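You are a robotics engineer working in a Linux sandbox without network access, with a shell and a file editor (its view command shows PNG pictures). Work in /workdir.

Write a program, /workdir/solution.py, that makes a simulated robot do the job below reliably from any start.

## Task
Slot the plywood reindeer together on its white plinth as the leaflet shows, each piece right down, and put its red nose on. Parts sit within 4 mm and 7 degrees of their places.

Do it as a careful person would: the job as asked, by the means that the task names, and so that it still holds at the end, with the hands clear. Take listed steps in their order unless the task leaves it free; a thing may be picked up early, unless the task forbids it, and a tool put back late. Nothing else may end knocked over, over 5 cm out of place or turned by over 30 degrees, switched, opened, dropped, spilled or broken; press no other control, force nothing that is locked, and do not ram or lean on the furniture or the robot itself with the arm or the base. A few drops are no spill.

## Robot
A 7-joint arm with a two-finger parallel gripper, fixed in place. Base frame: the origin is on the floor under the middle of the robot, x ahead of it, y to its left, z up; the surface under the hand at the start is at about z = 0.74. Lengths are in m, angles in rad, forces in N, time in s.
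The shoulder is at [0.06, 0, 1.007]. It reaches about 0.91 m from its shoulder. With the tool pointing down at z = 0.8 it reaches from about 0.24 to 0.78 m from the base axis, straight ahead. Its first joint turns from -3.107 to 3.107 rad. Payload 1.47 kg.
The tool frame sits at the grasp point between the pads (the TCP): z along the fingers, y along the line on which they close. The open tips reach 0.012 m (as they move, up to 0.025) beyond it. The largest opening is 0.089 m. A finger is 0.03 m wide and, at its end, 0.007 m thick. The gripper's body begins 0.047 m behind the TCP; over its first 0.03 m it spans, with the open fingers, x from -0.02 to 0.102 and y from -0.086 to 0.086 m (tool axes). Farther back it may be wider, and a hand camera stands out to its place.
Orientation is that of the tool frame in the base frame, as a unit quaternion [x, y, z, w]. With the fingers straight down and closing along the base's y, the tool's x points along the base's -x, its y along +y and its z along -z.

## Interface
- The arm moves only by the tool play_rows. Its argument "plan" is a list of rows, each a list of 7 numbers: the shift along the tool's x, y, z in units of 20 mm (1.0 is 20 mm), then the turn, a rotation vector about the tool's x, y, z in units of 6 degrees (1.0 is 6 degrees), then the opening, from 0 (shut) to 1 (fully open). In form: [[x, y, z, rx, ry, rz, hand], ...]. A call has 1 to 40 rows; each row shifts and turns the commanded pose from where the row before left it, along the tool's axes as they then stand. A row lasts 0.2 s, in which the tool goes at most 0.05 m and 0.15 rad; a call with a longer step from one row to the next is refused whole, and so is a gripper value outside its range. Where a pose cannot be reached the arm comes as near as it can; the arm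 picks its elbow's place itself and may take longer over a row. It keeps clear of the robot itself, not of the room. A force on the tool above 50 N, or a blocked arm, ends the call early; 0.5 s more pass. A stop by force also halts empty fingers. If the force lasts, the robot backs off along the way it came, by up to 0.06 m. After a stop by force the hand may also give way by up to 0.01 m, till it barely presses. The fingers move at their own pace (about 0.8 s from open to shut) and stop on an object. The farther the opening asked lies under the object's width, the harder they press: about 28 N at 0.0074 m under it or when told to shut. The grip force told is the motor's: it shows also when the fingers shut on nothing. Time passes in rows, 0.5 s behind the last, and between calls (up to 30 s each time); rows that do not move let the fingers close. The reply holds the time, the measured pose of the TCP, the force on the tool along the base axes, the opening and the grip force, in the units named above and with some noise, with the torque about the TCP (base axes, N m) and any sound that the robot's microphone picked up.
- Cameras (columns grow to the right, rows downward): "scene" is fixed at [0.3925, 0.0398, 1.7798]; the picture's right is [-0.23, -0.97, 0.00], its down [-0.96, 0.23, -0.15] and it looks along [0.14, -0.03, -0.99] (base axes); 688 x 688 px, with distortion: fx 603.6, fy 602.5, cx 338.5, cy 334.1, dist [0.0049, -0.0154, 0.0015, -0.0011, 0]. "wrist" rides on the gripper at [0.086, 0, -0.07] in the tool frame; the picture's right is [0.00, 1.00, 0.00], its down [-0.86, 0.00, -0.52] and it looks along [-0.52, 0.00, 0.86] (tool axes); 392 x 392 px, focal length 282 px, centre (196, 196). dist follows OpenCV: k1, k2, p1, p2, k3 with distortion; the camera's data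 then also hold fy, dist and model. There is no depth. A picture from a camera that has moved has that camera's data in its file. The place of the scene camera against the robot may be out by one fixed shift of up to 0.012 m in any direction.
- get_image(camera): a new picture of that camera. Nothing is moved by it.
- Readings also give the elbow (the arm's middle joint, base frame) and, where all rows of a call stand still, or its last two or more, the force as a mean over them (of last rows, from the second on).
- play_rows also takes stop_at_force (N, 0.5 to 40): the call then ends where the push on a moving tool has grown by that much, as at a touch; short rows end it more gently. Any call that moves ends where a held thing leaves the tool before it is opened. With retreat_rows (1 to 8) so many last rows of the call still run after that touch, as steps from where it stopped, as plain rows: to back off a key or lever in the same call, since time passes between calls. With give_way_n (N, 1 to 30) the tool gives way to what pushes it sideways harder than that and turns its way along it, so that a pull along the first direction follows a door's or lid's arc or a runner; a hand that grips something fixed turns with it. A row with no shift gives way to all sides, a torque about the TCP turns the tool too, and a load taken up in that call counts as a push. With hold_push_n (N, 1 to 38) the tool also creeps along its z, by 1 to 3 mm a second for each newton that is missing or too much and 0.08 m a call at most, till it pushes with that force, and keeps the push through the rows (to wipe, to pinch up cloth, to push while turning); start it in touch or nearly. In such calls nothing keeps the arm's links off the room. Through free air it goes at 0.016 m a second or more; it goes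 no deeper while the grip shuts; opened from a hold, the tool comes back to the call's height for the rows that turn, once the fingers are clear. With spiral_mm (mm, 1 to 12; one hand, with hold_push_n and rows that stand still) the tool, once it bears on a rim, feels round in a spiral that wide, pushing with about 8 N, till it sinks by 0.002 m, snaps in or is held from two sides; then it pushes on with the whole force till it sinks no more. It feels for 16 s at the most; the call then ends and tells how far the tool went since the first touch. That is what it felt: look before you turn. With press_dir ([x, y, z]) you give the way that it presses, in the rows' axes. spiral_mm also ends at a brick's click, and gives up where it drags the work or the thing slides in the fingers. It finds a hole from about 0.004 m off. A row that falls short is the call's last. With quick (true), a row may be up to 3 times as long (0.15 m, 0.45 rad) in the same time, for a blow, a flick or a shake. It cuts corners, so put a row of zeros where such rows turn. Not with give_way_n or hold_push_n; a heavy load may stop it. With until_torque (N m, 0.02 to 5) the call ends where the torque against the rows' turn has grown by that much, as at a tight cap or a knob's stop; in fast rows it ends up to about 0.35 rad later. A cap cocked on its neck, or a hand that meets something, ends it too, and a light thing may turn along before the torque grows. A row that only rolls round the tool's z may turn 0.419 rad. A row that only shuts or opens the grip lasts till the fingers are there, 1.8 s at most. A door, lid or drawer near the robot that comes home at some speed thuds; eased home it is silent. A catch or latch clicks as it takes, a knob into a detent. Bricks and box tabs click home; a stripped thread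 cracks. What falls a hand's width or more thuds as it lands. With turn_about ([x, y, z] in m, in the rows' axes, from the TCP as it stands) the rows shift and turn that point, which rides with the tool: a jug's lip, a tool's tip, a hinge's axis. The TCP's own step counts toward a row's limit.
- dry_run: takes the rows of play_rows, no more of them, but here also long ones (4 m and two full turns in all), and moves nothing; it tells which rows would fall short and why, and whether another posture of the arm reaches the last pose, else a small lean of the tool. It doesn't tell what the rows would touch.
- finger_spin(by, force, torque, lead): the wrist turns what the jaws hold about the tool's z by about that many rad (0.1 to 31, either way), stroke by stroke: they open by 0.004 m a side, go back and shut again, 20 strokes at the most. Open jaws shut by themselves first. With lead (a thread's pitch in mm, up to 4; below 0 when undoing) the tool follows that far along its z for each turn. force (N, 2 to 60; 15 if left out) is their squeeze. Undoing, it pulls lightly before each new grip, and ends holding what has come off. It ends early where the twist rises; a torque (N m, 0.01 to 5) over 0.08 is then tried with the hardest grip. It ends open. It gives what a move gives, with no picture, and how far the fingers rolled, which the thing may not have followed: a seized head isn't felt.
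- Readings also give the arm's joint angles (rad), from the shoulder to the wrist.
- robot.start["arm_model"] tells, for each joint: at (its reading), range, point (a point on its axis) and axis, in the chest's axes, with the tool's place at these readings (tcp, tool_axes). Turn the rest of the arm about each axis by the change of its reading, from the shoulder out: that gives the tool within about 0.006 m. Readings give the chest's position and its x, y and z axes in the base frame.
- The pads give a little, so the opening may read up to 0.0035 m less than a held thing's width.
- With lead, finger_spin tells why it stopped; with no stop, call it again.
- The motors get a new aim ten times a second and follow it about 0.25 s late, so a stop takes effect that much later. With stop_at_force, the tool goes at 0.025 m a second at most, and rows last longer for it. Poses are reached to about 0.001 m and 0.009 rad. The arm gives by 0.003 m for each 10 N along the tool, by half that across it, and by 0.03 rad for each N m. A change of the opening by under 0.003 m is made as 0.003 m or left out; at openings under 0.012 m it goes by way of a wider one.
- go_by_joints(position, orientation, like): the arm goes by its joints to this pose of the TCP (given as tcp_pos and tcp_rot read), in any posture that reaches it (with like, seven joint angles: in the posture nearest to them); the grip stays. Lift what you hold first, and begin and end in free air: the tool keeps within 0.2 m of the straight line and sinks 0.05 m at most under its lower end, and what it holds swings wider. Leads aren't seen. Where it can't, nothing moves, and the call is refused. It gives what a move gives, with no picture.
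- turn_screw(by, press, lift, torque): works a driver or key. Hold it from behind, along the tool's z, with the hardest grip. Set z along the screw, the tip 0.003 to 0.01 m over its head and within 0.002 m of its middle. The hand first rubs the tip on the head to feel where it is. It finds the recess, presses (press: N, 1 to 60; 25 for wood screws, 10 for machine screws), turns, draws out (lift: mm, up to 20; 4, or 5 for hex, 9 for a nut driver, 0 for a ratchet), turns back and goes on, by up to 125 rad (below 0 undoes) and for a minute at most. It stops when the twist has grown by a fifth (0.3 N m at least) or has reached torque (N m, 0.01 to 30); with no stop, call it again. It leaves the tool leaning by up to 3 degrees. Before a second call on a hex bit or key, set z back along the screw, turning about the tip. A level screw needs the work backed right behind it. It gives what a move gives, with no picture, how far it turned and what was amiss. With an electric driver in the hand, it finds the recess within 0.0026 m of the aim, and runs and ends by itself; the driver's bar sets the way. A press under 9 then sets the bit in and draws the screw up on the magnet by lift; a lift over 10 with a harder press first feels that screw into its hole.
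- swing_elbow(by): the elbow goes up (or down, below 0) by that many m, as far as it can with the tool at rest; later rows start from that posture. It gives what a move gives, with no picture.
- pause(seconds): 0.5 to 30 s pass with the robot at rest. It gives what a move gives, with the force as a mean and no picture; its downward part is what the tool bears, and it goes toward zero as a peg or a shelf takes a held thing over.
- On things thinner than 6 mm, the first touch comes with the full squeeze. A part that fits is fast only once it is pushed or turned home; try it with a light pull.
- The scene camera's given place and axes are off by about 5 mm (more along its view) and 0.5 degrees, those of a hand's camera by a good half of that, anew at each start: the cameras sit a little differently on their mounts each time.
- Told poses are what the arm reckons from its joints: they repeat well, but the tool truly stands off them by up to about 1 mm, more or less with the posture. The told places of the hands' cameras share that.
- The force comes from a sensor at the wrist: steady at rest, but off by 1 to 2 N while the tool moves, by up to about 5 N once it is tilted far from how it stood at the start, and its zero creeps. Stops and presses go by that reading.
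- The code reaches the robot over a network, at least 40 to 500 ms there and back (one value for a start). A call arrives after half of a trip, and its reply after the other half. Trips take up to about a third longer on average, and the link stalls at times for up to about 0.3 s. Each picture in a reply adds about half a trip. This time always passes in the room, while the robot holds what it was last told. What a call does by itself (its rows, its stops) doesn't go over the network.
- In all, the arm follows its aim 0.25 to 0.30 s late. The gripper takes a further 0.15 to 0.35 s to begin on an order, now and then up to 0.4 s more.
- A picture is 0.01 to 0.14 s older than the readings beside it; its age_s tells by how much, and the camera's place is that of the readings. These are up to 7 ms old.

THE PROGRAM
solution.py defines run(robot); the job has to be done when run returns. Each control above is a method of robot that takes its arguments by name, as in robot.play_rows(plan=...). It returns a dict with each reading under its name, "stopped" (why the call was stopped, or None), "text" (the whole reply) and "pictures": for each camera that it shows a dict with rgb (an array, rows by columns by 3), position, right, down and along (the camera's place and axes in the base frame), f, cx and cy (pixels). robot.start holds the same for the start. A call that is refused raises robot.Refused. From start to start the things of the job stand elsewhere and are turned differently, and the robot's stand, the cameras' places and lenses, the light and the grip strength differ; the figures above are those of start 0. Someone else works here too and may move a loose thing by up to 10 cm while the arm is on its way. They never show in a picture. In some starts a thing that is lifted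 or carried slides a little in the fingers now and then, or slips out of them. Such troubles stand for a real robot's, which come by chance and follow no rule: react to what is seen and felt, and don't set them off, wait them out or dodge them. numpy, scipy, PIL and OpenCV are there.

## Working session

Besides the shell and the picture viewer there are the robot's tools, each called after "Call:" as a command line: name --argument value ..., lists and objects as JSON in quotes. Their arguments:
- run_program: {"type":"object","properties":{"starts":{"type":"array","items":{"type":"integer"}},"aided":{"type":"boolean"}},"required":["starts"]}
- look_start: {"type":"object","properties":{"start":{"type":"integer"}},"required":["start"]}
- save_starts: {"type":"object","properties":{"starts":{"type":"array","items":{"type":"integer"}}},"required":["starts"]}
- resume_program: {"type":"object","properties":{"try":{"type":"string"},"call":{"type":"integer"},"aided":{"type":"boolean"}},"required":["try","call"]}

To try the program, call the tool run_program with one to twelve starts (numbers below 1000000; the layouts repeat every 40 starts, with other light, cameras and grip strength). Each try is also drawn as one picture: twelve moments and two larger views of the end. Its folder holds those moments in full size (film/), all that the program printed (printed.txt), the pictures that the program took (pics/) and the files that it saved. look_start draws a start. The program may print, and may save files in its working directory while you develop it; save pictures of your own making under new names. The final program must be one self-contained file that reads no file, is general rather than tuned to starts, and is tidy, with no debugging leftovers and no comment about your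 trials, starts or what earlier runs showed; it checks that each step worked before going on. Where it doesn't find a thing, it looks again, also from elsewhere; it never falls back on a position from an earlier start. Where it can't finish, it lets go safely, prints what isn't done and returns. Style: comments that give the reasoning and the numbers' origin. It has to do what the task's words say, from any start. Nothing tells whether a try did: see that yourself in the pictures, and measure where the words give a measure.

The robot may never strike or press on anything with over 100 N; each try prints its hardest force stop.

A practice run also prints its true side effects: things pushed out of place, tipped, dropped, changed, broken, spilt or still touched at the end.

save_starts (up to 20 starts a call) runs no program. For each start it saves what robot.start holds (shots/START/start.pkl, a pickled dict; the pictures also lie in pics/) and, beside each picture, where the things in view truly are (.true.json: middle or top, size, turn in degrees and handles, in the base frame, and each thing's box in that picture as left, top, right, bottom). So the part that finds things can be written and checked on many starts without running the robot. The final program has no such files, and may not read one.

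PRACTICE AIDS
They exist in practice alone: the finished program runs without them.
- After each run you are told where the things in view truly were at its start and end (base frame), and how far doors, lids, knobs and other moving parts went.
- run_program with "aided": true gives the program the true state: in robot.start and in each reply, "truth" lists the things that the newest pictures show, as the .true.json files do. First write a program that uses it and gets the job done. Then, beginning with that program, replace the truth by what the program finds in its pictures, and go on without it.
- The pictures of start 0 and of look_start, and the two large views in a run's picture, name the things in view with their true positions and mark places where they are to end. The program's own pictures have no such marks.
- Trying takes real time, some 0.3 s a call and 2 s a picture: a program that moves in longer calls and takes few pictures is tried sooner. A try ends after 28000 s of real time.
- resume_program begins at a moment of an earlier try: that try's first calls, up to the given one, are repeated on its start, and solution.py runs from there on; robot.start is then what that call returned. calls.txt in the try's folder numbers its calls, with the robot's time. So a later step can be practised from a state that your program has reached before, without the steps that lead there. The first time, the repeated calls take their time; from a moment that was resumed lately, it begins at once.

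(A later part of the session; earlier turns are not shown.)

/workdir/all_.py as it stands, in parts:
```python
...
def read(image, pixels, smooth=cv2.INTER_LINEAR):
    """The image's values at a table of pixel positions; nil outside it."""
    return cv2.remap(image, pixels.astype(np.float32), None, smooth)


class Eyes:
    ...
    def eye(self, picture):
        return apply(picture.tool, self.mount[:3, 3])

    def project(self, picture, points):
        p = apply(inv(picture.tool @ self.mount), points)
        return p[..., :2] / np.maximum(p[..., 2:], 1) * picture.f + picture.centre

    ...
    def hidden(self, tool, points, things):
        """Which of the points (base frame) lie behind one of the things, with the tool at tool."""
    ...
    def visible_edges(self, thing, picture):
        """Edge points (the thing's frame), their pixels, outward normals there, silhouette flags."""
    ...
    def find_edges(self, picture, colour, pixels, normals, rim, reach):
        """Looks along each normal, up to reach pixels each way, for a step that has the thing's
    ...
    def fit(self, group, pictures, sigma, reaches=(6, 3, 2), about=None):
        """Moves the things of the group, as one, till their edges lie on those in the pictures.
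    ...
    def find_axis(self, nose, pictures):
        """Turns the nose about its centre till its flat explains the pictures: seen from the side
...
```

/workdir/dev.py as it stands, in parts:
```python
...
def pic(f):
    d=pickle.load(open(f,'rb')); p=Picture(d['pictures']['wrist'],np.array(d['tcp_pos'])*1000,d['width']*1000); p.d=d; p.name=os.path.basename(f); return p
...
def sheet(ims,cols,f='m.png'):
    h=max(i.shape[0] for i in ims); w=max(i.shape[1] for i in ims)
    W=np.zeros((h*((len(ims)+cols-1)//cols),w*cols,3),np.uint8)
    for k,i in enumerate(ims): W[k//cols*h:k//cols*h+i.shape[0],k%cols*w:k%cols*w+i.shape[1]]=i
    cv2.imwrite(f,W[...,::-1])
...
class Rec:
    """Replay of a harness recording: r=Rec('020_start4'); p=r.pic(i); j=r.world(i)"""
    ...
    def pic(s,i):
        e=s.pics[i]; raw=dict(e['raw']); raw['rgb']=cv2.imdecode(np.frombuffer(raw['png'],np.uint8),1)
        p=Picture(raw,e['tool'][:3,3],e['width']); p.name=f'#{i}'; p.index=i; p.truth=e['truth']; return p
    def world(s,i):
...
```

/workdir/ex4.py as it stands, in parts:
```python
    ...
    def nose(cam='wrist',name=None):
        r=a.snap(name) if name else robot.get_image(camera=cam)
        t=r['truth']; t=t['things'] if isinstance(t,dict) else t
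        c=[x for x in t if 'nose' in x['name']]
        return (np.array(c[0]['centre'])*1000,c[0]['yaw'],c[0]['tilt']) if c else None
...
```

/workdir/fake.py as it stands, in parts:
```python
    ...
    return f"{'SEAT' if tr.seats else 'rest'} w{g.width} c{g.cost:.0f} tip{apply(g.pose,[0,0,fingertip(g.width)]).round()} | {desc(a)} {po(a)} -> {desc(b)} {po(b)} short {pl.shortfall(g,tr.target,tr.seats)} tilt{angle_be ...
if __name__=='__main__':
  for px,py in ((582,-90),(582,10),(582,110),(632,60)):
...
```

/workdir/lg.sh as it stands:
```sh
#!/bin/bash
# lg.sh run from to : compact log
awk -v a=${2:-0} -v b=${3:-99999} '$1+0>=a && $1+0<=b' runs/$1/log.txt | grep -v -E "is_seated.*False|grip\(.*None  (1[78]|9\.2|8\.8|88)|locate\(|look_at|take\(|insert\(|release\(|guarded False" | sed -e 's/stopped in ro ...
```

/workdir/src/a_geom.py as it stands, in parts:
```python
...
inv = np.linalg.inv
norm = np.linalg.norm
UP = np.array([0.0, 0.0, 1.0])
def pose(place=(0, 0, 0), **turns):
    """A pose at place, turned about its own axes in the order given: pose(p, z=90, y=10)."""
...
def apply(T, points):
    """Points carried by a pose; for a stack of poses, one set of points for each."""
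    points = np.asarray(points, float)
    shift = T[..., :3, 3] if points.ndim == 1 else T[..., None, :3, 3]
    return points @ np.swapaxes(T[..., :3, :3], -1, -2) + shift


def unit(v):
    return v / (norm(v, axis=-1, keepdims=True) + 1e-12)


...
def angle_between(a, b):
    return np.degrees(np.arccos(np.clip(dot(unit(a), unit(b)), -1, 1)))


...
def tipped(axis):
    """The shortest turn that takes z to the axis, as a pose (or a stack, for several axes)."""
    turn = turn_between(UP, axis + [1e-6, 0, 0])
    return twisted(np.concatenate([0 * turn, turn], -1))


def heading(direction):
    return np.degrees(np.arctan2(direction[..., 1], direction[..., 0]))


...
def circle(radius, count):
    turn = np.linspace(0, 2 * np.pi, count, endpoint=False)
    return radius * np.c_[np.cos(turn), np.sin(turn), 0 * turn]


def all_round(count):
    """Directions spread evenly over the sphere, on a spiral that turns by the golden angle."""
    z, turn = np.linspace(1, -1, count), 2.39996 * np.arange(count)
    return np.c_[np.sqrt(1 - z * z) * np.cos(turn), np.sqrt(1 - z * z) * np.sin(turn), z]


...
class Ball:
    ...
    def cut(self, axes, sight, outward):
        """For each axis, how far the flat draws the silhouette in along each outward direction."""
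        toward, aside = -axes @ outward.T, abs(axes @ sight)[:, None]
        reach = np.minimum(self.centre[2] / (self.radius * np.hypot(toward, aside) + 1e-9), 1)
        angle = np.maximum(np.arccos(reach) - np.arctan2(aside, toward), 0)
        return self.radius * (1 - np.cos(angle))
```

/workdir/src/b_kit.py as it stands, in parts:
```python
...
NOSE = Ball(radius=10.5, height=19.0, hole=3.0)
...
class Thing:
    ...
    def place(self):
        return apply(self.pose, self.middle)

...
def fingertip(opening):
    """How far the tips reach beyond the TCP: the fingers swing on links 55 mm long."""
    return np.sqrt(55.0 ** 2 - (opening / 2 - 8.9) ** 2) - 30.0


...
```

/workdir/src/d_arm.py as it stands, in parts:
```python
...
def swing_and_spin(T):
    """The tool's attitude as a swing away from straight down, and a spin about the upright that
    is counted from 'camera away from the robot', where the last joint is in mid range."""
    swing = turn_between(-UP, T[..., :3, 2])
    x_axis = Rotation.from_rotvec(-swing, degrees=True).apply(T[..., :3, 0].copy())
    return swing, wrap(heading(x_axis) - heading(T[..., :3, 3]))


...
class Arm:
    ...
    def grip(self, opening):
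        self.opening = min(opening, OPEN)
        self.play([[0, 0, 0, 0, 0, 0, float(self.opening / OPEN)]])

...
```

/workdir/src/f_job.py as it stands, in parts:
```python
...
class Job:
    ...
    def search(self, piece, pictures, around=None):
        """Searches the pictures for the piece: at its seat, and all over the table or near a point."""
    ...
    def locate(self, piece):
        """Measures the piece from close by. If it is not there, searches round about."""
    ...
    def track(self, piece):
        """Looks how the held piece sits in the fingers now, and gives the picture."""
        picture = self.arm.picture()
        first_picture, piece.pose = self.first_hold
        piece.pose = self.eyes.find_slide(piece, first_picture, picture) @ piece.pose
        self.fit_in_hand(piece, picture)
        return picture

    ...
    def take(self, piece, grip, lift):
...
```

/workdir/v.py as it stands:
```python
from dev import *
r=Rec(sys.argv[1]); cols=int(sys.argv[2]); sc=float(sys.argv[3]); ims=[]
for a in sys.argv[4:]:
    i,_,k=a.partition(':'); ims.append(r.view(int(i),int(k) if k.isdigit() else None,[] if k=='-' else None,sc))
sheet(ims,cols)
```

```bash
cd /workdir; for s in 0 1 4 6; do echo == $s; grep -n -E "FORCED|END" runs/030_start$s/log.txt; done; ./lg.sh 030_start6 0 1400 200 | awk '/FORCED DROP nose/{f=1} f' | grep -v -E "fit (plinth|body|front|hind|saddle|ears|antlers)|survey|look_round|grip\(" | head -70
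```

```text
== 0
29:  70.5 c43  FORCED DROP front legs 1.0 [581.4 -35.6 882.4] spin3 lean0
106: 217.8 c134 FORCED DROP body 0.32 [659.8 221.9 951.8] spin72 lean0
243: 478.6 c300 FORCED DROP antlers 0.46 [ 479.2 -159.3 1044.3] spin18 lean0
306: 600.5 c377 FORCED DROP nose 0.39 [ 659.1 -192.1 1006.7] spin-12 lean0
657:1284.8 c957 END cpu 70
== 1
91: 198.9 c108 FORCED DROP body 0.41 [651.6 121.8 951. ] spin79 lean0
149: 336.3 c186 FORCED DROP saddle 0.85 [606.  -32.1 976.6] spin3 lean10
294: 669.7 c380 FORCED DROP ears 0.73 [ 602.5 -128.2 1024. ] spin12 lean0
747:1975.2 c1160 END cpu 129
== 4
119: 236.1 c140 FORCED DROP saddle 0.0 [ 567.5 -196.2  912.2] spin19 lean1
181: 360.6 c218 FORCED DROP ears 0.2 [ 589.7 -260.2  997.2] spin25 lean3
295: 612.9 c378 FORCED DROP antlers 1.0 [ 560.2  -24.3 1043.4] spin2 lean1
1392:1823.9 c1799 END cpu 144
== 6
29:  72.4 c43  FORCED DROP front legs 0.39 [623.3 156.8 881.5] spin-14 lean0
184: 360.5 c219 FORCED DROP ears 0.78 [ 653.8   -1.3 1023.8] spin-0 lean1
281: 537.4 c329 FORCED DROP nose 0.37 [ 710.9 -143.2 1006.2] spin27 lean13
1659:3891.7 c2413 END cpu 198
 537.4 c329 FORCED DROP nose 0.37 [ 710.9 -143.2 1006.2] spin27 lean13
 571.4 c355 search(nose, [#81 #82 #83 #84 #85 #86]) -> 0.97 nose: [ 747.9 -201.8 759. ] yaw-54.9 tilt0.0 err[-1.1 1.2 0. ] T:yaw76.0 tilt128
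 584.4 c361 fit nose [#87 #88] 1.00 moved[ 0.4 -1.5 1.3 -0. 0. -0. ]
 584.4 c361 locate -> None nose: [ 748.3 -203.4 760.4] yaw-54.9 tilt0.0 err[-0.7 -0.4 1.4] T:yaw76.0 tilt128
 598.2 c373 fit nose [#89] 1.00 moved[ 0.6 -0.1 -0.3 0. 0. 0. ]
 598.2 c373 fit nose [#90] 0.97 moved[ 0.5 0.5 -0.4 -0. 0. 0. ]
 598.2 c373 fit nose [#91] 0.98 moved[ 0.8 -0.2 -0.2 0. 0. 0. ]
 598.2 c373 fit nose [#92] 1.00 moved[ 0.5 -0.4 -0.2 0. 0. 0. ]
 598.2 c373 find_axis(nose, [#89 #90 #91 #92]) -> None nose: [ 748.2 -202.6 758.7] yaw10.7 tilt127.4 err[-0.8 0.4 -0.3] T:yaw76.0 tilt128
 612.2 c379 fit nose [#93] 1.00 moved[-0. 0.6 -0.3 0. -0. 0. ]
 619.1 c383 fit nose [#94] 0.38 moved[ 0. 0.1 0. 0. 0. -0. ]
 621.3 c385 fit nose [#95] 0.82 moved[ 0. -0. 0. 0. -0. 0.]
 621.3 c385 track(nose) -> #95 slid[ 0. -0. 0.] [ 0. -0. 0.] nose*: [ 748.2 -202.7 782.8] yaw10.6 tilt127.4 err[ 0.2 0.3 -0.2] T:yaw73.0 tilt130
 621.3 c387 !stopped row 25: the held thing left the tool [-0.3 -0.9 -0.8]
 621.3 c387 !sound ['heard: thud']
 660.1 c413 search(nose, [#96 #97 #98 #99 #100 #101]) -> 1.00 nose: [824.6 59.8 761.5] yaw24.6 tilt0.0 err[-1.4 1.8 2.5] T:yaw-75.0 tilt124
 672.8 c419 fit nose [#102 #103] 0.88 moved[ 1.1 -1.1 -1. 0. -0. 0. ]
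 672.8 c419 locate -> None nose: [825.7 58.8 760.4] yaw24.6 tilt0.0 err[-0.3 0.8 1.4] T:yaw-75.0 tilt124
 686.7 c428 fit nose [#104] 0.88 moved[-0.2 -0.6 -0.1 0. -0. 0. ]
 686.7 c428 fit nose [#105] 0.97 moved[ 0.3 0.1 -0.3 -0. 0. 0. ]
 686.7 c428 fit nose [#106] 0.83 moved[-0. -0.2 -0.3 0. -0. 0. ]
 686.7 c428 find_axis(nose, [#104 #105 #106]) -> None nose: [825.2 58.6 758.7] yaw-134.0 tilt137.3 err[-0.8 0.6 -0.3] T:yaw-75.0 tilt124
 692.8 c433 fit nose [#107] 0.85 moved[-0.2 -0.3 -0.1 -0. 0. -0. ]
 698.1 c437 fit nose [#108] 0.30 moved[ 0. 0.1 0. -0. -0. -0. ]
 700.5 c439 fit nose [#109] 0.78 moved[-0. 0. 0. 0. -0. 0.]
 700.5 c439 track(nose) -> #109 slid[-0. 0. 0.] [ 0. -0. 0.] nose*: [825.6 58.5 782.8] yaw-134.0 tilt137.4 err[-1.4 1.5 -0.2] T:yaw-71.0 tilt121
 714.9 c443 fit nose [#110] 1.00 moved[-0.1 0.2 -0. 0. -0. -0. ]
 714.9 c443 track(nose) -> #110 slid[-0.1 0.2 -0. ] [ 0. -0. -0.] nose*: [452.9 62.7 791.1] yaw70.5 tilt63.9 err[-1.1 0.7 1.1] T:yaw8.0 tilt48
 733.4 c454 fit nose [#111 #112] 1.00 moved[ 1.1 7. -0.5 0. -0. 0. ]
 733.4 c454 locate -> None nose: [454.3 69.3 750.5] yaw70.5 tilt63.9 err[0.3 0.3 0.5] T:yaw-30.0 tilt56
 764.7 c473 fit nose [#113] 1.00 moved[-0.6 -0.9 0.2 0. -0. 0. ]
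 764.7 c473 fit nose [#114] 1.00 moved[-0. 0.1 -0.3 -0. -0. 0. ]
 764.7 c473 fit nose [#115] 1.00 moved[ 0.5 0. -0.4 -0. 0. 0. ]
 764.7 c473 fit nose [#116] 1.00 moved[-0.5 -0.1 -0.1 0. -0. 0. ]
 764.7 c473 fit nose [#117] 0.90 moved[-0.3 -0.8 -0.2 0. -0. 0. ]
 764.7 c473 fit nose [#118] 0.92 moved[-0.6 -0.6 -0.2 0. -0. 0. ]
 764.7 c473 find_axis(nose, [#113 #114 #115 #116 #117 #118]) -> None (1.0s) nose: [453.9 69.5 749.2] yaw118.9 tilt154.1 err[-0.1 0.5 -0.8] T:yaw-30.0 tilt56
 775.0 c478 fit nose [#119] 1.00 moved[-0. -0.2 -0.1 -0. 0. -0. ]
 781.5 c482 fit nose [#120] 0.36 moved[ 0. -0.1 0.1 -0. -0. 0. ]
 783.8 c484 fit nose [#121] 0.67 moved[ 0. -0. 0. -0. -0. 0.]
 783.8 c484 track(nose) -> #121 slid[ 0. -0. 0.] [-0. -0. 0.] nose*: [453.9 69.6 773.6] yaw119.0 tilt154.3 err[-0.1 -0.4 -1.4] T:yaw-31.0 tilt58
 788.1 c487 fit nose [#122] 1.00 moved[ 0. -0.1 0. -0. -0. 0. ]
 788.1 c487 track(nose) -> #122 slid[ 0. -0.1 0. ] [-0. -0. 0.] nose*: [452.7 62.2 792.1] yaw11.0 tilt79.0 err[-1.3 -0.8 -0.9] T:yaw-61.0 tilt40
 805.7 c498 fit nose [#123 #124] 0.94 moved[5.5 3.8 0.2 0. 0. 0. ]
 805.7 c498 locate -> None nose: [458.2 64.9 750.1] yaw11.5 tilt79.4 err[ 0.2 -1.1 0.1] T:yaw-40.0 tilt88
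 844.6 c518 fit nose [#125] 1.00 moved[-0.3 -0.6 0.1 0. -0. 0. ]
 844.6 c518 fit nose [#126] 0.93 moved[ 0.3 0.3 -0.3 -0. 0. 0. ]
 844.6 c518 fit nose [#127] 1.00 moved[ 0.3 0. -0.3 -0. 0. 0. ]
 844.6 c518 fit nose [#128] 1.00 moved[-0.5 -0.4 0.1 0. -0. 0. ]
 844.6 c518 fit nose [#129] 0.87 moved[ 0. -1. 0.3 0. 0. 0. ]
 844.6 c518 fit nose [#130] 1.00 moved[ 0.7 -0.9 -0.2 0. 0. 0. ]
 844.6 c518 find_axis(nose, [#125 #126 #127 #128 #129 #130]) -> None (1.1s) nose: [458.3 66.6 749.8] yaw-37.0 tilt94.8 err[ 0.3 0.6 -0.2] T:yaw-40.0 tilt88
 857.2 c523 fit nose [#131] 1.00 moved[-0.2 -0.1 0.1 -0. -0. 0. ]
 862.7 c527 fit nose [#132] 0.40 moved[ 0.1 -0.1 0.1 0. -0. 0. ]
 865.0 c529 fit nose [#133] 0.79 moved[ 0. -0. 0. 0. -0. 0.]
 865.0 c529 track(nose) -> #133 slid[ 0. -0. 0.] [ 0. -0. 0.] nose*: [457.9 66.5 775. ] yaw-36.9 tilt95.1 err[-0.1 0.5 -0. ] T:yaw-39.0 tilt88
 871.4 c532 fit nose [#134] 1.00 moved[ 0.1 -0. 0.1 0. -0. 0. ]
 871.4 c532 track(nose) -> #134 slid[ 0.1 -0. 0.1] [ 0. -0. 0.] nose*: [453. 62.1 790.2] yaw-116.1 tilt6.3 err[-1. 1.1 -0.8] T:yaw-171.0 tilt4
 888.7 c543 fit nose [#135 #136] 0.07 moved[ 2.2 1.3 0.4 -0. -0. 0. ]
 888.7 c543 search(nose, [#135 #136]) -> 0.96 nose: [441.5 76.7 751. ] yaw-14.2 tilt0.0 err[ 0.5 -0.3 1. ] T:yaw-131.0 tilt88
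 898.5 c549 fit nose [#137 #138] 1.00 moved[ 0.2 0. -0. 0. 0. 0. ]
 898.5 c549 locate -> None nose: [441.7 76.7 751. ] yaw-14.2 tilt0.0 err[ 0.7 -0.3 1. ] T:yaw-131.0 tilt88
 926.8 c568 fit nose [#139] 1.00 moved[ 0.1 0.2 -0.3 -0. 0. 0. ]
 926.8 c568 fit nose [#140] 1.00 moved[-0.6 -0.1 -0. 0. -0. 0. ]
 926.8 c568 fit nose [#141] 1.00 moved[-0.6 -0.1 0. 0. -0. 0. ]
 926.8 c568 fit nose [#142] 1.00 moved[ 0. -0.7 0. 0. 0. 0. ]
 926.8 c568 fit nose [#143] 1.00 moved[ 0.6 0.1 -0.3 -0. 0. 0. ]
 926.8 c568 fit nose [#144] 1.00 moved[ 0.7 -0.7 -0.2 0. 0. 0. ]
 926.8 c568 find_axis(nose, [#139 #140 #141 #142 #143 #144]) -> None (1.1s) nose: [442.2 76.5 749.2] yaw144.3 tilt152.0 err[ 1.2 -0.5 -0.8] T:yaw-131.0 tilt88
 936.8 c573 fit nose [#145] 0.98 moved[-0.2 0.1 0. -0. 0. -0. ]
```

```bash
cd /workdir && ./lg.sh 030_start6 880 4000 200 | grep -E "find_axis|choose|track|stopped" | sed -e 's/(nose[^)]*)//; s/-> None//; s/slid.*nose\*//' | cut -c1-150 | head -90
```

```text
 926.8 c568 find_axis  (1.1s) nose: [442.2 76.5 749.2] yaw144.3 tilt152.0 err[ 1.2 -0.5 -0.8] T:yaw-131.0 tilt88
 926.8 c569 choose -> [<REST grip(w21 c0 tip[ 3.5 -1.1 10.1] z[ 7. -2. 7.]) to [442.9 78.8 760.2] spin-70 lean60> 25] 
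 944.7 c579 track -> #147 : [442.3 76.8 773.7] yaw144.5 tilt152.2 err[ 0.3 -0.2 -0.3] T:yaw-131.0 tilt88
 949.5 c582 track -> #148 : [453.2 61.4 791.8] yaw-4.8 tilt76.8 err[-0.8 -0.6 -0.2] T:yaw-132.0 tilt150
1006.0 c613 find_axis  (1.2s) nose: [456.2 64.9 749.5] yaw-55.2 tilt148.4 err[0.2 0.9 0.5] T:yaw-133.0 tilt146
1006.0 c614 choose -> [<REST grip(w21 c0 tip[1.8 3.3 9.8] z[4. 6. 7.]) to [442.9 78.8 760.2] spin-70 lean60> 25] 
1025.7 c624 track -> #159 : [456.5 63.8 774.2] yaw-55.0 tilt148.3 err[ 0.5 1.8 -0.8] T:yaw-144.0 tilt147
1032.1 c627 track -> #160 : [454. 61.4 791.9] yaw-140.7 tilt73.1 err[ 0. -0.6 -0.1] T:yaw-9.0 tilt71
1081.3 c657 find_axis  (1.1s) nose: [451.7 65. 750.7] yaw13.1 tilt58.1 err[-0.3 1. 0.7] T:yaw-29.0 tilt56
1081.3 c658 choose -> [<REST grip(w21 c0 tip[-4.3 7.5 1.4] z[ 1. -2. -10.]) to [ 465.5 -245.3 766. ] spin-2 lean15> 25] (1.0s) 
1098.0 c668 track -> #171 : [452.3 64.4 775.3] yaw12.8 tilt58.1 err[ 0.3 -0.6 0.3] T:yaw-24.0 tilt55
1100.1 c671 !stopped row 40: the held thing left the tool [ 0.5 -0.6 -0.7]
1181.1 c721 find_axis  (1.2s) nose: [ 489.3 -239.7 749.7] yaw104.8 tilt127.7 err[ 0.3 0.3 -0.3] T:yaw125.0 tilt126
1181.1 c722 choose -> [<REST grip(w21 c0 tip[-4.8 2.8 12.8] z[-7. 4. 6.]) to [444.8 75.6 759.8] spin-70 lean60> 25] 
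1197.4 c732 track -> #188 : [ 488.8 -240. 774.9] yaw105.0 tilt127.7 err[-0.2 0. -0.1] T:yaw128.0 tilt127
1208.2 c736 track -> #189 : [453.9 61.2 790.1] yaw157.9 tilt73.2 err[-1.1 1.2 -0.9] T:yaw105.0 tilt74
1256.9 c766 find_axis  (1.2s) nose: [452.4 59.7 750.1] yaw60.3 tilt102.8 err[-0.6 0.7 0.1] T:yaw71.0 tilt88
1256.9 c767 choose -> [<REST grip(w21 c0 tip[-0. 4.8 -4. ] z[ 7. -3. -7.]) to [ 467.2 -246.3 762.6] spin-2 lean22> 25] (1.3s) 
1275.1 c777 track -> #200 : [453.1 58.4 774.7] yaw60.2 tilt102.8 err[ 1.1 -0.6 -0.3] T:yaw71.0 tilt88
1286.1 c781 track -> #201 : [ 453.3 -238.9 789.8] yaw-167.0 tilt27.3 err[0.3 0.1 0.8] T:yaw-47.0 tilt37
1327.3 c810 find_axis  (1.6s) nose: [ 455. -233.6 747.8] yaw-47.3 tilt177.0 err[ 0. 0.4 -1.2] T:yaw-48.0 tilt0
1327.3 c811 choose -> [<REST grip(w21 c0 tip[ 0.8 2.6 11.5] z[ 1. 3. 10.]) to [442.9 78.8 760. ] spin-70 lean60> 25] (1.1s) 
1343.0 c821 track -> #212 : [ 455. -233.7 773.1] yaw-47.5 tilt176.6 err[-0. 0.3 -1.9] T:yaw-54.0 tilt0
1351.1 c824 track -> #213 : [453.8 61.5 789.9] yaw-153.6 tilt102.1 err[-0.2 -0.5 -0.1] T:yaw-157.0 tilt75
1405.5 c855 find_axis  (1.1s) nose: [455.7 59.8 749. ] yaw144.3 tilt152.0 err[ 0.7 -0.2 -1. ] T:yaw-169.0 tilt56
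1405.5 c856 choose -> [<REST grip(w21 c0 tip[ 3.7 -0.5 10.1] z[ 7. -1. 7.]) to [442.9 78.8 760. ] spin-70 lean60> 25] (1.7s) 
1423.4 c866 track -> #224 : [455.9 60. 773.7] yaw144.4 tilt152.2 err[ 0.9 -1. -1.3] T:yaw-169.0 tilt56
1427.8 c869 track -> #225 : [453.1 61.1 791.4] yaw-37.2 tilt77.3 err[ 0.1 -0.9 0.4] T:yaw-140.0 tilt120
1484.2 c905 find_axis  (1.2s) nose: [452.1 75. 749.8] yaw-179.3 tilt145.1 err[0.1 0. 0.8] T:yaw-96.0 tilt146
1484.2 c906 choose -> [<REST grip(w21 c0 tip[ 3.8 -0.6 9.6] z[ 8. -1. 6.]) to [442.9 78.8 760.1] spin-70 lean60> 25] 
1504.7 c916 track -> #238 : [452. 75.1 774.4] yaw-179.1 tilt145.0 err[-0. 0.1 0.4] T:yaw-94.0 tilt147
1504.7 c918 !stopped row 22: the held thing left the tool [-0.7 -0.5 -1.7]
1579.1 c968 find_axis  (1.0s) nose: [373.3 207.4 749.6] yaw-3.3 tilt152.9 err[-0.7 0.4 0.6] T:yaw108.0 tilt146
1579.1 c969 choose -> [<REST grip(w21 c0 tip[ 0.2 3.7 10.1] z[0. 7. 7.]) to [442.9 78.8 760.1] spin-70 lean60> 25] 
1595.0 c979 track -> #255 : [373.3 207. 774.4] yaw-3.3 tilt153.1 err[-0.7 0. 0.4] T:yaw117.0 tilt147
1603.9 c982 track -> #256 : [452.8 61. 790.5] yaw-150.0 tilt77.8 err[-1.2 1. -0.5] T:yaw72.0 tilt68
1652.8 c1012 find_axis  (1.0s) nose: [448.1 60.9 750.7] yaw9.5 tilt66.9 err[0.1 0.9 0.7] T:yaw138.0 tilt56
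1652.8 c1013 choose -> [<REST grip(w21 c0 tip[-1.9 7.2 0.2] z[ 1. -4. -9.]) to [ 465.5 -245.3 766.2] spin-2 lean15> 25] 
1668.2 c1023 track -> #267 : [447.2 59.5 774.9] yaw9.5 tilt67.0 err[ 0.2 -0.5 -0.1] T:yaw141.0 tilt56
1668.2 c1025 !stopped row 34: the held thing left the tool [-0.7 -0.9 -0.5]
1752.3 c1076 find_axis  (1.1s) nose: [ 575.5 -295.3 757.8] yaw94.3 tilt156.5 err[ 0.5 0.7 -1.2] T:yaw-68.0 tilt88
1752.3 c1077 choose -> [<REST grip(w21 c0 tip[ 2.8 -2.3 10.3] z[ 5. -4. 8.]) to [442.9 78.8 759.9] spin-70 lean60> 25] 
1768.9 c1087 track -> #284 : [ 575.8 -294.8 782.3] yaw94.1 tilt156.5 err[ 0.8 0.2 -1.7] T:yaw-68.0 tilt88
1768.9 c1089 !stopped row 5: the held thing left the tool [-0.4 0.1 -0.5]
1839.4 c1139 find_axis  (1.2s) nose: [ 412.2 -160.1 749. ] yaw-47.3 tilt177.0 err[ 0.2 1.9 -1. ] T:yaw159.0 tilt88
1839.4 c1140 choose -> [<REST grip(w21 c0 tip[7.7 7. 4.4] z[5. 5. 7.]) to [ 468.8 -247.2 763.2] spin-2 lean30> 25] 
1856.3 c1150 track -> #301 : [ 413.2 -159.6 773.7] yaw-47.5 tilt177.1 err[ 0.2 2.4 -0.3] T:yaw159.0 tilt88
1862.9 c1153 track -> #302 : [ 451.4 -237.8 790.4] yaw45.8 tilt102.3 err[-0.6 1.2 1.4] T:yaw-148.0 tilt153
1911.7 c1190 find_axis  (1.5s) nose: [ 466.9 -238.6 750.9] yaw-78.3 tilt92.3 err[0.9 0.4 0.9] T:yaw-64.0 tilt88
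1911.7 c1191 choose -> [<REST grip(w21 c0 tip[ 2.4 3. -2. ] z[-7. -1. -7.]) to [ 468.8 -247.2 762.7] spin-2 lean30> 25] 
1931.4 c1201 track -> #315 : [ 464.5 -239.1 775. ] yaw-78.0 tilt92.2 err[-0.5 -0.1 1. ] T:yaw-65.0 tilt88
1936.4 c1204 track -> #316 : [ 452.5 -237.7 791.3] yaw-48.6 tilt20.7 err[0.5 0.3 1.3] T:yaw-53.0 tilt16
1984.9 c1241 find_axis  (1.6s) nose: [ 469.7 -243.8 749.9] yaw-47.3 tilt177.0 err[-0.3 0.2 -0.1] T:yaw-106.0 tilt88
1984.9 c1242 choose -> [<REST grip(w21 c0 tip[ 0.8 2.6 11.5] z[ 1. 3. 10.]) to [442.9 78.8 760.2] spin-70 lean60> 25] 
2007.1 c1253 track -> #329 : [ 469.6 -243.2 774.2] yaw-47.5 tilt176.9 err[-0.4 -1.2 -0.8] T:yaw-121.0 tilt89
2015.5 c1256 track -> #330 : [452.7 60.9 790. ] yaw-153.4 tilt102.1 err[-0.3 0.9 -2. ] T:yaw-60.0 tilt92
2063.8 c1286 find_axis  (1.0s) nose: [446.7 61.6 750.9] yaw-97.4 tilt126.8 err[0.7 0.6 0.9] T:yaw-47.0 tilt128
2063.8 c1287 choose -> [<REST grip(w21 c0 tip[-4.9 2.3 -1.3] z[-10. -3. -1.]) to [ 468.8 -247.2 763.2] spin-2 lean30> 25] 
2080.2 c1297 track -> #341 : [447.5 59.9 775.5] yaw-97.4 tilt126.7 err[-0.5 -0.1 1.5] T:yaw-49.0 tilt122
2089.8 c1301 track -> #342 : [ 450.4 -237.3 790.9] yaw-62.5 tilt57.5 err[ 0.4 -0.3 0.9] T:yaw-144.0 tilt56
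2131.3 c1330 find_axis  (1.4s) nose: [ 450.6 -240.4 749.1] yaw-47.3 tilt177.0 err[ 0.6 0.6 -0.9] T:yaw-147.0 tilt56
2131.3 c1331 choose -> [<REST grip(w21 c0 tip[ 0.8 2.6 11.5] z[ 1. 3. 10.]) to [442.9 78.8 760.2] spin-70 lean60> 25] 
2153.1 c1342 track -> #353 : [ 451.4 -240.7 774.6] yaw-47.2 tilt176.7 err[ 0.4 0.3 -0.4] T:yaw-147.0 tilt56
2161.1 c1345 track -> #354 : [454.8 60.1 788.6] yaw-153.6 tilt102.1 err[-1.2 0.1 -1.4] T:yaw90.0 tilt49
2213.1 c1380 find_axis  nose: [438.1 91.1 750.4] yaw137.2 tilt124.9 err[0.1 0.1 0.4] T:yaw-50.0 tilt124
2213.1 c1381 choose -> [<REST grip(w21 c0 tip[ 3.8 -1.2 8.2] z[ 9. -3. 3.]) to [442.9 78.8 760.1] spin-70 lean60> 25] 
2230.8 c1391 track -> #367 : [438.9 91.3 774.1] yaw136.7 tilt124.9 err[-0.1 0.3 0.1] T:yaw-50.0 tilt124
2235.6 c1394 track -> #368 : [453.3 62.1 792.3] yaw-35.0 tilt50.0 err[-0.7 1.1 -0.7] T:yaw150.0 tilt49
2301.1 c1431 find_axis  (1.5s) nose: [454.6 18.1 750.5] yaw-59.6 tilt94.2 err[-0.4 0.1 0.5] T:yaw139.0 tilt88
2301.1 c1432 choose -> [<REST grip(w21 c0 tip[2.5 2.2 6.2] z[ 8. 6. -2.]) to [442.9 78.8 759.6] spin-70 lean60> 25] (1.0s) 
2321.2 c1442 track -> #381 : [455.2 17.9 775.3] yaw-59.5 tilt94.3 err[0.2 0.9 0.3] T:yaw139.0 tilt88
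2327.1 c1445 track -> #382 : [452.7 62.5 791.5] yaw-97.0 tilt20.2 err[-1.3 0.5 0.5] T:yaw12.0 tilt23
2375.9 c1475 find_axis  (1.3s) nose: [449.5 62.4 748. ] yaw118.9 tilt154.1 err[ 0.5 0.4 -1. ] T:yaw14.0 tilt0
2375.9 c1476 choose -> [<REST grip(w21 c0 tip[ 3.2 -1.7 10.2] z[ 6. -3. 8.]) to [442.9 78.8 760.1] spin-70 lean60> 25] (1.1s) 
2394.2 c1486 track -> #393 : [448.6 62.9 772.7] yaw119.1 tilt154.3 err[ 0.6 0.9 -1.3] T:yaw14.0 tilt0
2398.6 c1489 track -> #394 : [453.3 61.4 790.8] yaw11.4 tilt79.0 err[ 0.3 -0.6 -1.2] T:yaw16.0 tilt75
2447.2 c1519 find_axis  (1.1s) nose: [449.8 62.1 749.2] yaw144.3 tilt152.0 err[ 0.8 0.1 -0.8] T:yaw23.0 tilt88
2447.2 c1520 choose -> [<REST grip(w21 c0 tip[ 3.5 -1.1 10.1] z[ 7. -2. 7.]) to [442.9 78.8 760.1] spin-70 lean60> 25] 
2467.2 c1530 track -> #405 : [450.1 62.1 774.2] yaw144.5 tilt151.9 err[ 1.1 0.1 -0.8] T:yaw23.0 tilt88
2471.9 c1533 track -> #406 : [452.9 61.8 791.2] yaw-4.1 tilt77.1 err[-1.1 -0.2 0.2] T:yaw104.0 tilt130
2526.3 c1564 find_axis  (1.1s) nose: [456.5 60.9 749.8] yaw28.2 tilt145.9 err[-0.5 0.9 0.8] T:yaw84.0 tilt146
2526.3 c1565 choose -> [<REST grip(w21 c0 tip[-1.9 6.5 -0.4] z[-3. 9. 2.]) to [ 468.8 -247.2 763.2] spin-2 lean30> 25] 
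2543.2 c1575 track -> #417 : [455.5 61.5 774.5] yaw28.4 tilt145.9 err[-0.5 1.5 0.5] T:yaw79.0 tilt147
2545.2 c1578 !stopped row 4: the held thing left the tool [-0.7 -0.1 -1. ]
2618.5 c1628 find_axis  (1.4s) nose: [413.9 254.6 749. ] yaw-2.4 tilt170.6 err[-0.1 -0.4 -1. ] T:yaw34.0 tilt56
2618.5 c1629 choose -> [<REST grip(w21 c0 tip[-0.8 -2.9 11.2] z[-1. -4. 9.]) to [442.9 78.8 759.8] spin-70 lean60> 25] 
2640.4 c1640 track -> #434 : [413.6 254.9 774. ] yaw-2.6 tilt170.3 err[ 0.6 -0.1 -2. ] T:yaw43.0 tilt68
2646.0 c1643 track -> #435 : [453. 61.4 790.8] yaw25.6 tilt95.8 err[ 1. -0.6 -0.2] T:yaw75.0 tilt121
2699.9 c1679 find_axis  (1.0s) nose: [441.5 72.9 750.3] yaw9.8 tilt145.3 err[-0.5 -0.1 1.3] T:yaw16.0 tilt146
2699.9 c1680 choose -> [<REST grip(w21 c0 tip[ 1.6 -6.5 -0.5] z[ 2. -10. 2.]) to [ 468.8 -247.2 762.9] spin-2 lean30> 25] 
```

```bash
cd /workdir && python3 v.py 030_start6 4 0.8 113:- 114:- 115:- 116:- 117:- 118:- 120:- 121:- && python3 - <<'E'
from dev import *
r=Rec('030_start6'); ims=[]
for i in list(range(113,119))+list(range(139,145)):
    j=r.world(i); p=r.pic(i); n=j.by['nose']; c=j.eyes.project(p,n.place[None])[0].round().astype(int)
    im=p.rgb[c[1]-32:c[1]+32,c[0]-32:c[0]+32]; im=(255*(im/255)**0.7).astype(np.uint8)
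    ims.append(cv2.resize(im,None,fx=3.2,fy=3.2,interpolation=cv2.INTER_CUBIC)[::-1,::-1])
sheet(ims,6)
E
```

```text
(no output)
```

View /workdir/m.png

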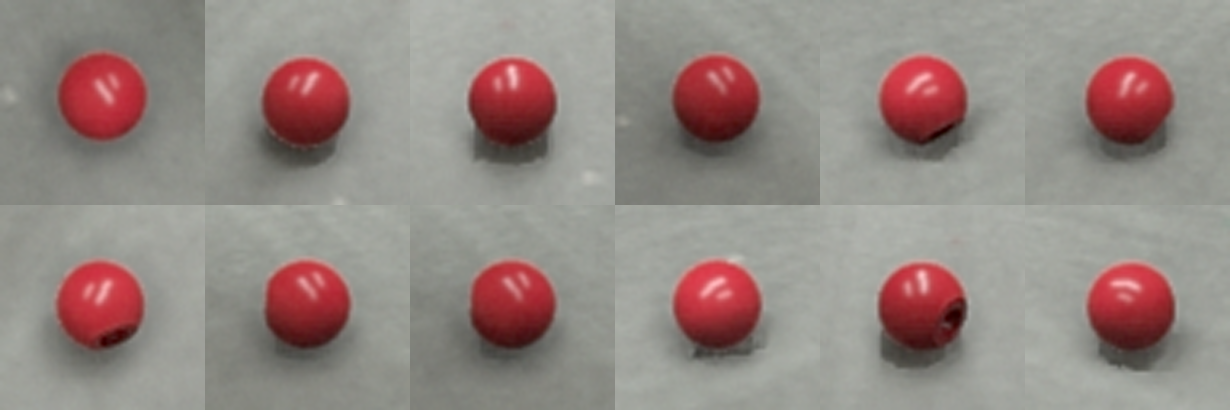

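```bash
cd /workdir && python3 - <<'E'
from dev import *
r=Rec('030_start6'); L=open('runs/030_start6/log.txt').read().split('\n')
ev=[]
for k,l in enumerate(L):
    if 'take(nose' in l:
        blk=[]
        for m in L[k+1:]:
            if 'locate(' in m or 'look_round' in m: break
            blk.append(m)
        w=[re.search(r'None\s+([\d.]+)',m).group(1) for m in blk if 'grip(0)' in m]
        tr=[m for m in blk if 'track(nose' in m]
        i=int(re.search(r'#(\d+)',tr[0]).group(1)); T=r.pics[i]['tool']; n=r.pics[i]['state']['things']['nose'][0]
        tru=[x for x in r.pics[i]['truth'] if 'nose' in x['name']][0]
        c=apply(inv(T),np.array(tru['centre'])*1000)
        lost=[re.search(r'row (\d+)',m).group(1) for m in blk if 'left the tool' in m and 'stopped in' in m][:1]
        ch=L[k-1]
        print(l[:7],'lean',round(float(norm(swing_and_spin(T)[0]))*np.sign(T[2,0])),'->',re.search(r'spin\S+ lean\d+',ch).group(0),'w',w,'ball in tool',c.round(),'tip',round(fingertip(20),1),'tilt',tru['tilt'],'est',round(float(angle_between((T@n)[:3,2],UP))),'LOST' if lost else '',lost)
E
```

```text
 515.7  lean 15 -> spin81 lean15 w ['20.8', '0.0'] ball in tool [-1.  1. 21.] tip 25.0 tilt 0 est 0  []
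 598.2  lean -22 -> spin-70 lean60 w ['19.2'] ball in tool [-1. -0. 24.] tip 25.0 tilt 130 est 127 LOST ['25']
 686.7  lean -30 -> spin-70 lean60 w ['18.8'] ball in tool [ 1. -1. 26.] tip 25.0 tilt 121 est 137  []
 764.7  lean -15 -> spin-70 lean60 w ['20.4'] ball in tool [ 2. -0. 21.] tip 25.0 tilt 58 est 154  []
 844.6  lean -30 -> spin-70 lean60 w ['20.0'] ball in tool [ 4.  0. 24.] tip 25.0 tilt 88 est 95  []
 926.8  lean -15 -> spin-70 lean60 w ['20.4'] ball in tool [ 2.  0. 22.] tip 25.0 tilt 88 est 152  []
1006.0  lean -15 -> spin-70 lean60 w ['19.6'] ball in tool [ 0.  1. 22.] tip 25.0 tilt 147 est 148  []
1081.3  lean 45 -> spin-2 lean15 w ['19.6'] ball in tool [-10.  -0.  20.] tip 25.0 tilt 55 est 58 LOST ['40']
1181.1  lean 0 -> spin-70 lean60 w ['21.2'] ball in tool [ 0.  0. 18.] tip 25.0 tilt 127 est 128  []
1256.9  lean 60 -> spin-2 lean22 w ['20.0'] ball in tool [-12.  -0.  18.] tip 25.0 tilt 88 est 103  []
1327.3  lean -15 -> spin-70 lean60 w ['19.6'] ball in tool [ 1.  0. 20.] tip 25.0 tilt 0 est 177  []
1405.5  lean -15 -> spin-70 lean60 w ['21.2'] ball in tool [ 1. -0. 20.] tip 25.0 tilt 56 est 152  []
1484.2  lean -15 -> spin-70 lean60 w ['19.2'] ball in tool [ 3.  0. 22.] tip 25.0 tilt 147 est 145 LOST ['22']
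1579.1  lean -15 -> spin-70 lean60 w ['19.2'] ball in tool [ 2.  1. 23.] tip 25.0 tilt 147 est 153  []
1652.8  lean 45 -> spin-2 lean15 w ['19.6'] ball in tool [-10.  -0.  20.] tip 25.0 tilt 56 est 67 LOST ['34']
1752.3  lean -15 -> spin-70 lean60 w ['20.4'] ball in tool [ 1.  1. 19.] tip 25.0 tilt 88 est 156 LOST ['5']
1839.4  lean 45 -> spin-2 lean30 w ['20.4'] ball in tool [-8. -0. 22.] tip 25.0 tilt 88 est 177  []
1911.7  lean 45 -> spin-2 lean30 w ['20.0'] ball in tool [-12.   0.  21.] tip 25.0 tilt 88 est 92  []
1984.9  lean -15 -> spin-70 lean60 w ['18.8'] ball in tool [ 3. -0. 21.] tip 25.0 tilt 89 est 177  []
2063.8  lean 45 -> spin-2 lean30 w ['21.2'] ball in tool [-11.   0.  21.] tip 25.0 tilt 122 est 127  []
2131.3  lean -15 -> spin-70 lean60 w ['20.4'] ball in tool [ 2. -0. 21.] tip 25.0 tilt 56 est 177  []
2213.1  lean -15 -> spin-70 lean60 w ['19.2'] ball in tool [ 3.  0. 22.] tip 25.0 tilt 124 est 125  []
2301.1  lean -15 -> spin-70 lean60 w ['20.4'] ball in tool [ 2.  1. 20.] tip 25.0 tilt 88 est 94  []
2375.9  lean -15 -> spin-70 lean60 w ['20.8'] ball in tool [ 2.  1. 21.] tip 25.0 tilt 0 est 154  []
2447.2  lean -15 -> spin-70 lean60 w ['20.4'] ball in tool [ 1.  0. 21.] tip 25.0 tilt 88 est 152  []
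2526.3  lean 45 -> spin-2 lean30 w ['19.6'] ball in tool [-10.  -0.  21.] tip 25.0 tilt 147 est 146 LOST ['4']
2618.5  lean -15 -> spin-70 lean60 w ['20.4'] ball in tool [ 1.  1. 20.] tip 25.0 tilt 68 est 170  []
2699.9  lean 45 -> spin-2 lean30 w ['19.6'] ball in tool [-11.   1.  20.] tip 25.0 tilt 146 est 145  []
2773.2  lean -15 -> spin-70 lean60 w ['20.8'] ball in tool [ 2. -1. 21.] tip 25.0 tilt 56 est 177  []
2859.7  lean -15 -> spin-70 lean60 w ['19.2'] ball in tool [ 3.  0. 22.] tip 25.0 tilt 147 est 146 LOST ['20']
2967.1  lean 45 -> spin-2 lean30 w ['20.4'] ball in tool [-9.  0. 20.] tip 25.0 tilt 88 est 166  []
3037.0  lean -15 -> spin-70 lean60 w ['20.4'] ball in tool [ 0.  0. 21.] tip 25.0 tilt 0 est 177  []
3122.2  lean 45 -> spin-2 lean30 w ['21.2'] ball in tool [-11.   0.  21.] tip 25.0 tilt 146 est 147  []
3190.4  lean -15 -> spin-70 lean60 w ['20.4'] ball in tool [ 2.  1. 22.] tip 25.0 tilt 88 est 176  []
3264.3  lean 45 -> spin-2 lean30 w ['20.4'] ball in tool [-11.  -0.  22.] tip 25.0 tilt 147 est 146 LOST ['24']
3360.8  lean -15 -> spin-70 lean60 w ['20.8'] ball in tool [ 1. -0. 21.] tip 25.0 tilt 0 est 177  []
3436.6  lean -15 -> spin-70 lean60 w ['20.0'] ball in tool [ 1.  0. 22.] tip 25.0 tilt 88 est 152 LOST ['19']
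3533.2  lean 45 -> spin-2 lean30 w ['19.6'] ball in tool [-11.   0.  20.] tip 25.0 tilt 124 est 126  []
3602.2  lean -15 -> spin-70 lean60 w ['20.8'] ball in tool [ 1. -0. 22.] tip 25.0 tilt 57 est 177  []
3689.4  lean 45 -> spin-2 lean30 w ['19.2'] ball in tool [-9. -1. 19.] tip 25.0 tilt 128 est 128  []
3757.4  lean -15 -> spin-70 lean60 w ['20.4'] ball in tool [ 1. -0. 21.] tip 25.0 tilt 57 est 177 LOST ['15']
3856.2  lean -15 -> spin-70 lean60 w ['21.2'] ball in tool [ 3. -0. 22.] tip 25.0 tilt 146 est 159 LOST ['14']
```

```bash
cd /workdir && cat > t20.py <<'E'
from dev import *
def cases(names):
    for name in names:
        r=Rec(name)
        for l in open(f'runs/{name}/log.txt'):
            if 'find_axis(' in l:
                ids=[int(x) for x in re.findall(r'#(\d+)',l)]
                yield r,ids,float(l.split('tilt')[-1])
def axis2(self,nose,pictures,HOLE=3.5,TH=0.2,WCUT=0.0,show=None):
    axes=all_round(1500); axes=np.vstack([UP,axes[angle_between(axes,UP)>30]])
    hole=apply(tipped(axes),np.vstack([circle(HOLE,10),circle(HOLE/2,5)])-NOSE.centre)
    normals=all_round(600)
    centre=nose.place; S=np.zeros(len(axes)); C=np.zeros(len(axes))
    for picture in pictures:
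        nose.pose=pose(centre-NOSE.centre)
        if self.fit([nose],[picture],[1.5,1.5,1.5,.01,.01,.01],(4,2,2))<0.3: continue
        c=nose.place; eye=self.eye(picture); sight=unit(eye-c); scale=picture.f/norm(eye-c)
        points,pixels,nn,rim=self.visible_edges(nose,picture)
        offset,trust=self.find_edges(picture,nose.colour,pixels,nn,rim,6)
        miss=offset-np.median(offset)+scale*NOSE.cut(axes,sight,unit(points-NOSE.centre))
        C-=np.minimum(miss**2,2)@trust
        others=[*self.others(nose),picture.fingers]
        red=np.log(picture.rgb[...,0]+10)
        front=normals[normals@sight>0.35]; front=front[~self.hidden(picture.tool,c+NOSE.radius*front,others)]
        v=read(red,self.project(picture,c+NOSE.radius*front)[None])[0]
        A=lambda n:np.concatenate([n,n[...,2:]**2,n[...,:1]*0+1],-1)
        w=np.ones(len(v))
        for _ in range(5):
            k=np.linalg.lstsq(A(front)*w[:,None],v*w,rcond=None)[0]; w=1/(1+((A(front)@k-v)/0.08)**2)
        dark=A(-axes)@k
        dark=dark[:,None]-read(red,self.project(picture,c+hole))
        facing=np.maximum(-axes@sight-0.1,0)
        seen=~self.hidden(picture.tool,c-NOSE.radius*axes,others)
        S+=(np.clip(dark,-0.1,0.6).mean(1)-TH)*facing*seen
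    nose.pose=pose(centre-NOSE.centre)
    return axes,S,C-C[0]
if __name__=='__main__':
    out=[]
    for r,ids,t in cases(sys.argv[1:]):
        j=r.world(ids[0]); n=j.by['nose']; ps=[r.pic(i) for i in ids]
        axes,S,C=axis2(j.eyes,n,ps); out.append((t,S,C,ids))
        f=lambda s:f"{angle_between(axes[s.argmax()],UP):4.0f} {heading(axes[s.argmax()]):4.0f} ({s.max():5.2f})"
        print(ids[0],len(ids),f'true {t:4.0f}','| dark',f(S),'| cut',f(C),'| both',f(S+C/60))
    pickle.dump((axes,out),open('axis.pkl','wb'))
E
python3 t20.py 030_start6
```

```text
89 4 true  128 | dark  139  102 ( 0.39) | cut   57   58 ( 3.91) | both  137   95 ( 0.39)
104 3 true  124 | dark  131  177 ( 0.00) | cut  129 -171 (25.63) | both  129 -171 ( 0.41)
113 6 true   56 | dark    0    0 ( 0.00) | cut   63   -4 (11.78) | both   49    7 ( 0.19)
125 6 true   88 | dark   97   51 ( 0.12) | cut   81   60 (18.23) | both   91   53 ( 0.38)
139 6 true   88 | dark   96  149 ( 0.02) | cut  106  162 ( 3.57) | both    0    0 ( 0.00)
151 6 true  146 | dark  154   56 ( 0.20) | cut  144   65 (21.38) | both  144   65 ( 0.52)
163 6 true   56 | dark    0    0 ( 0.00) | cut   53  -63 (19.18) | both   50  -58 ( 0.24)
180 6 true  126 | dark  135  160 ( 0.24) | cut  128  149 (17.86) | both  133  152 ( 0.48)
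192 6 true   88 | dark   97  -21 ( 0.27) | cut  100  -38 (14.82) | both   86  -22 ( 0.45)
204 6 true    0 | dark    0    0 ( 0.00) | cut   90  -84 ( 0.04) | both    0    0 ( 0.00)
216 6 true   56 | dark    0    0 ( 0.00) | cut   32 -164 ( 0.97) | both   32 -164 ( 0.02)
230 6 true  146 | dark  153    3 ( 0.27) | cut  148    8 (19.83) | both  151   16 ( 0.55)
247 6 true  146 | dark  150   81 ( 0.15) | cut  145   85 (32.31) | both  145   85 ( 0.68)
259 6 true   56 | dark    0    0 ( 0.00) | cut   62  -77 (28.74) | both   54  -75 ( 0.36)
276 6 true   88 | dark   90 -157 ( 0.10) | cut   88 -165 ( 2.35) | both   88 -165 ( 0.11)
293 6 true   88 | dark   95 -114 ( 0.06) | cut   99 -131 ( 9.31) | both   86 -107 ( 0.15)
307 6 true   88 | dark  101 -156 ( 0.12) | cut   92 -162 ( 4.29) | both   96 -159 ( 0.16)
321 6 true   88 | dark   95  -29 ( 0.10) | cut   87  -15 (14.82) | both   87  -15 ( 0.27)
333 6 true  128 | dark  136 -148 ( 0.22) | cut  127 -146 (33.10) | both  130 -151 ( 0.71)
345 6 true   56 | dark    0    0 ( 0.00) | cut   58  110 (18.75) | both   58  110 ( 0.22)
359 6 true  124 | dark  134  -18 ( 0.24) | cut  120  -19 (24.51) | both  120  -19 ( 0.54)
373 6 true   88 | dark   97   51 ( 0.13) | cut   89   46 (11.30) | both   93   48 ( 0.28)
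385 6 true    0 | dark    0    0 ( 0.00) | cut   78   97 ( 0.61) | both    0    0 ( 0.00)
397 6 true   88 | dark   97  116 ( 0.23) | cut   79   85 ( 1.53) | both   92  113 ( 0.21)
409 6 true  146 | dark  154  108 ( 0.20) | cut  151  101 (26.04) | both  151  101 ( 0.61)
426 6 true   56 | dark    0    0 ( 0.00) | cut   50  132 ( 7.49) | both   47  137 ( 0.08)
440 6 true  146 | dark  150  -89 ( 0.41) | cut  150  -89 (20.70) | both  150  -89 ( 0.76)
452 6 true   56 | dark    0    0 ( 0.00) | cut   55  167 (11.72) | both   46  169 ( 0.12)
466 6 true  146 | dark  155   23 ( 0.34) | cut  146   20 (33.67) | both  149   28 ( 0.87)
483 6 true   88 | dark   84  140 ( 0.13) | cut   90  138 (14.08) | both   90  138 ( 0.33)
495 6 true    0 | dark    0    0 ( 0.00) | cut    0    0 ( 0.00) | both    0    0 ( 0.00)
509 6 true  146 | dark  151  -69 ( 0.46) | cut  146  -65 (20.49) | both  144  -72 ( 0.74)
521 6 true   88 | dark   95  161 ( 0.26) | cut   83  173 ( 8.62) | both   86  168 ( 0.38)
533 6 true  146 | dark  151 -122 ( 0.43) | cut  142 -112 (15.43) | both  143 -125 ( 0.63)
550 6 true    0 | dark    0    0 ( 0.00) | cut   67  169 ( 1.70) | both    0    0 ( 0.00)
562 6 true   88 | dark   96  129 ( 0.18) | cut   75   82 ( 2.38) | both   87  123 ( 0.15)
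579 6 true  124 | dark  135  -83 ( 0.45) | cut   98  -66 ( 6.01) | both  131  -78 ( 0.46)
591 6 true   56 | dark    0    0 ( 0.00) | cut   50  164 ( 1.86) | both    0    0 ( 0.00)
603 6 true  128 | dark  136   75 ( 0.24) | cut  125   69 (17.13) | both  125   69 ( 0.46)
615 6 true   56 | dark    0    0 ( 0.00) | cut   69   39 ( 0.73) | both    0    0 ( 0.00)
632 6 true  146 | dark  147  -97 ( 0.30) | cut  147  -97 (39.18) | both  147  -97 ( 0.95)
```

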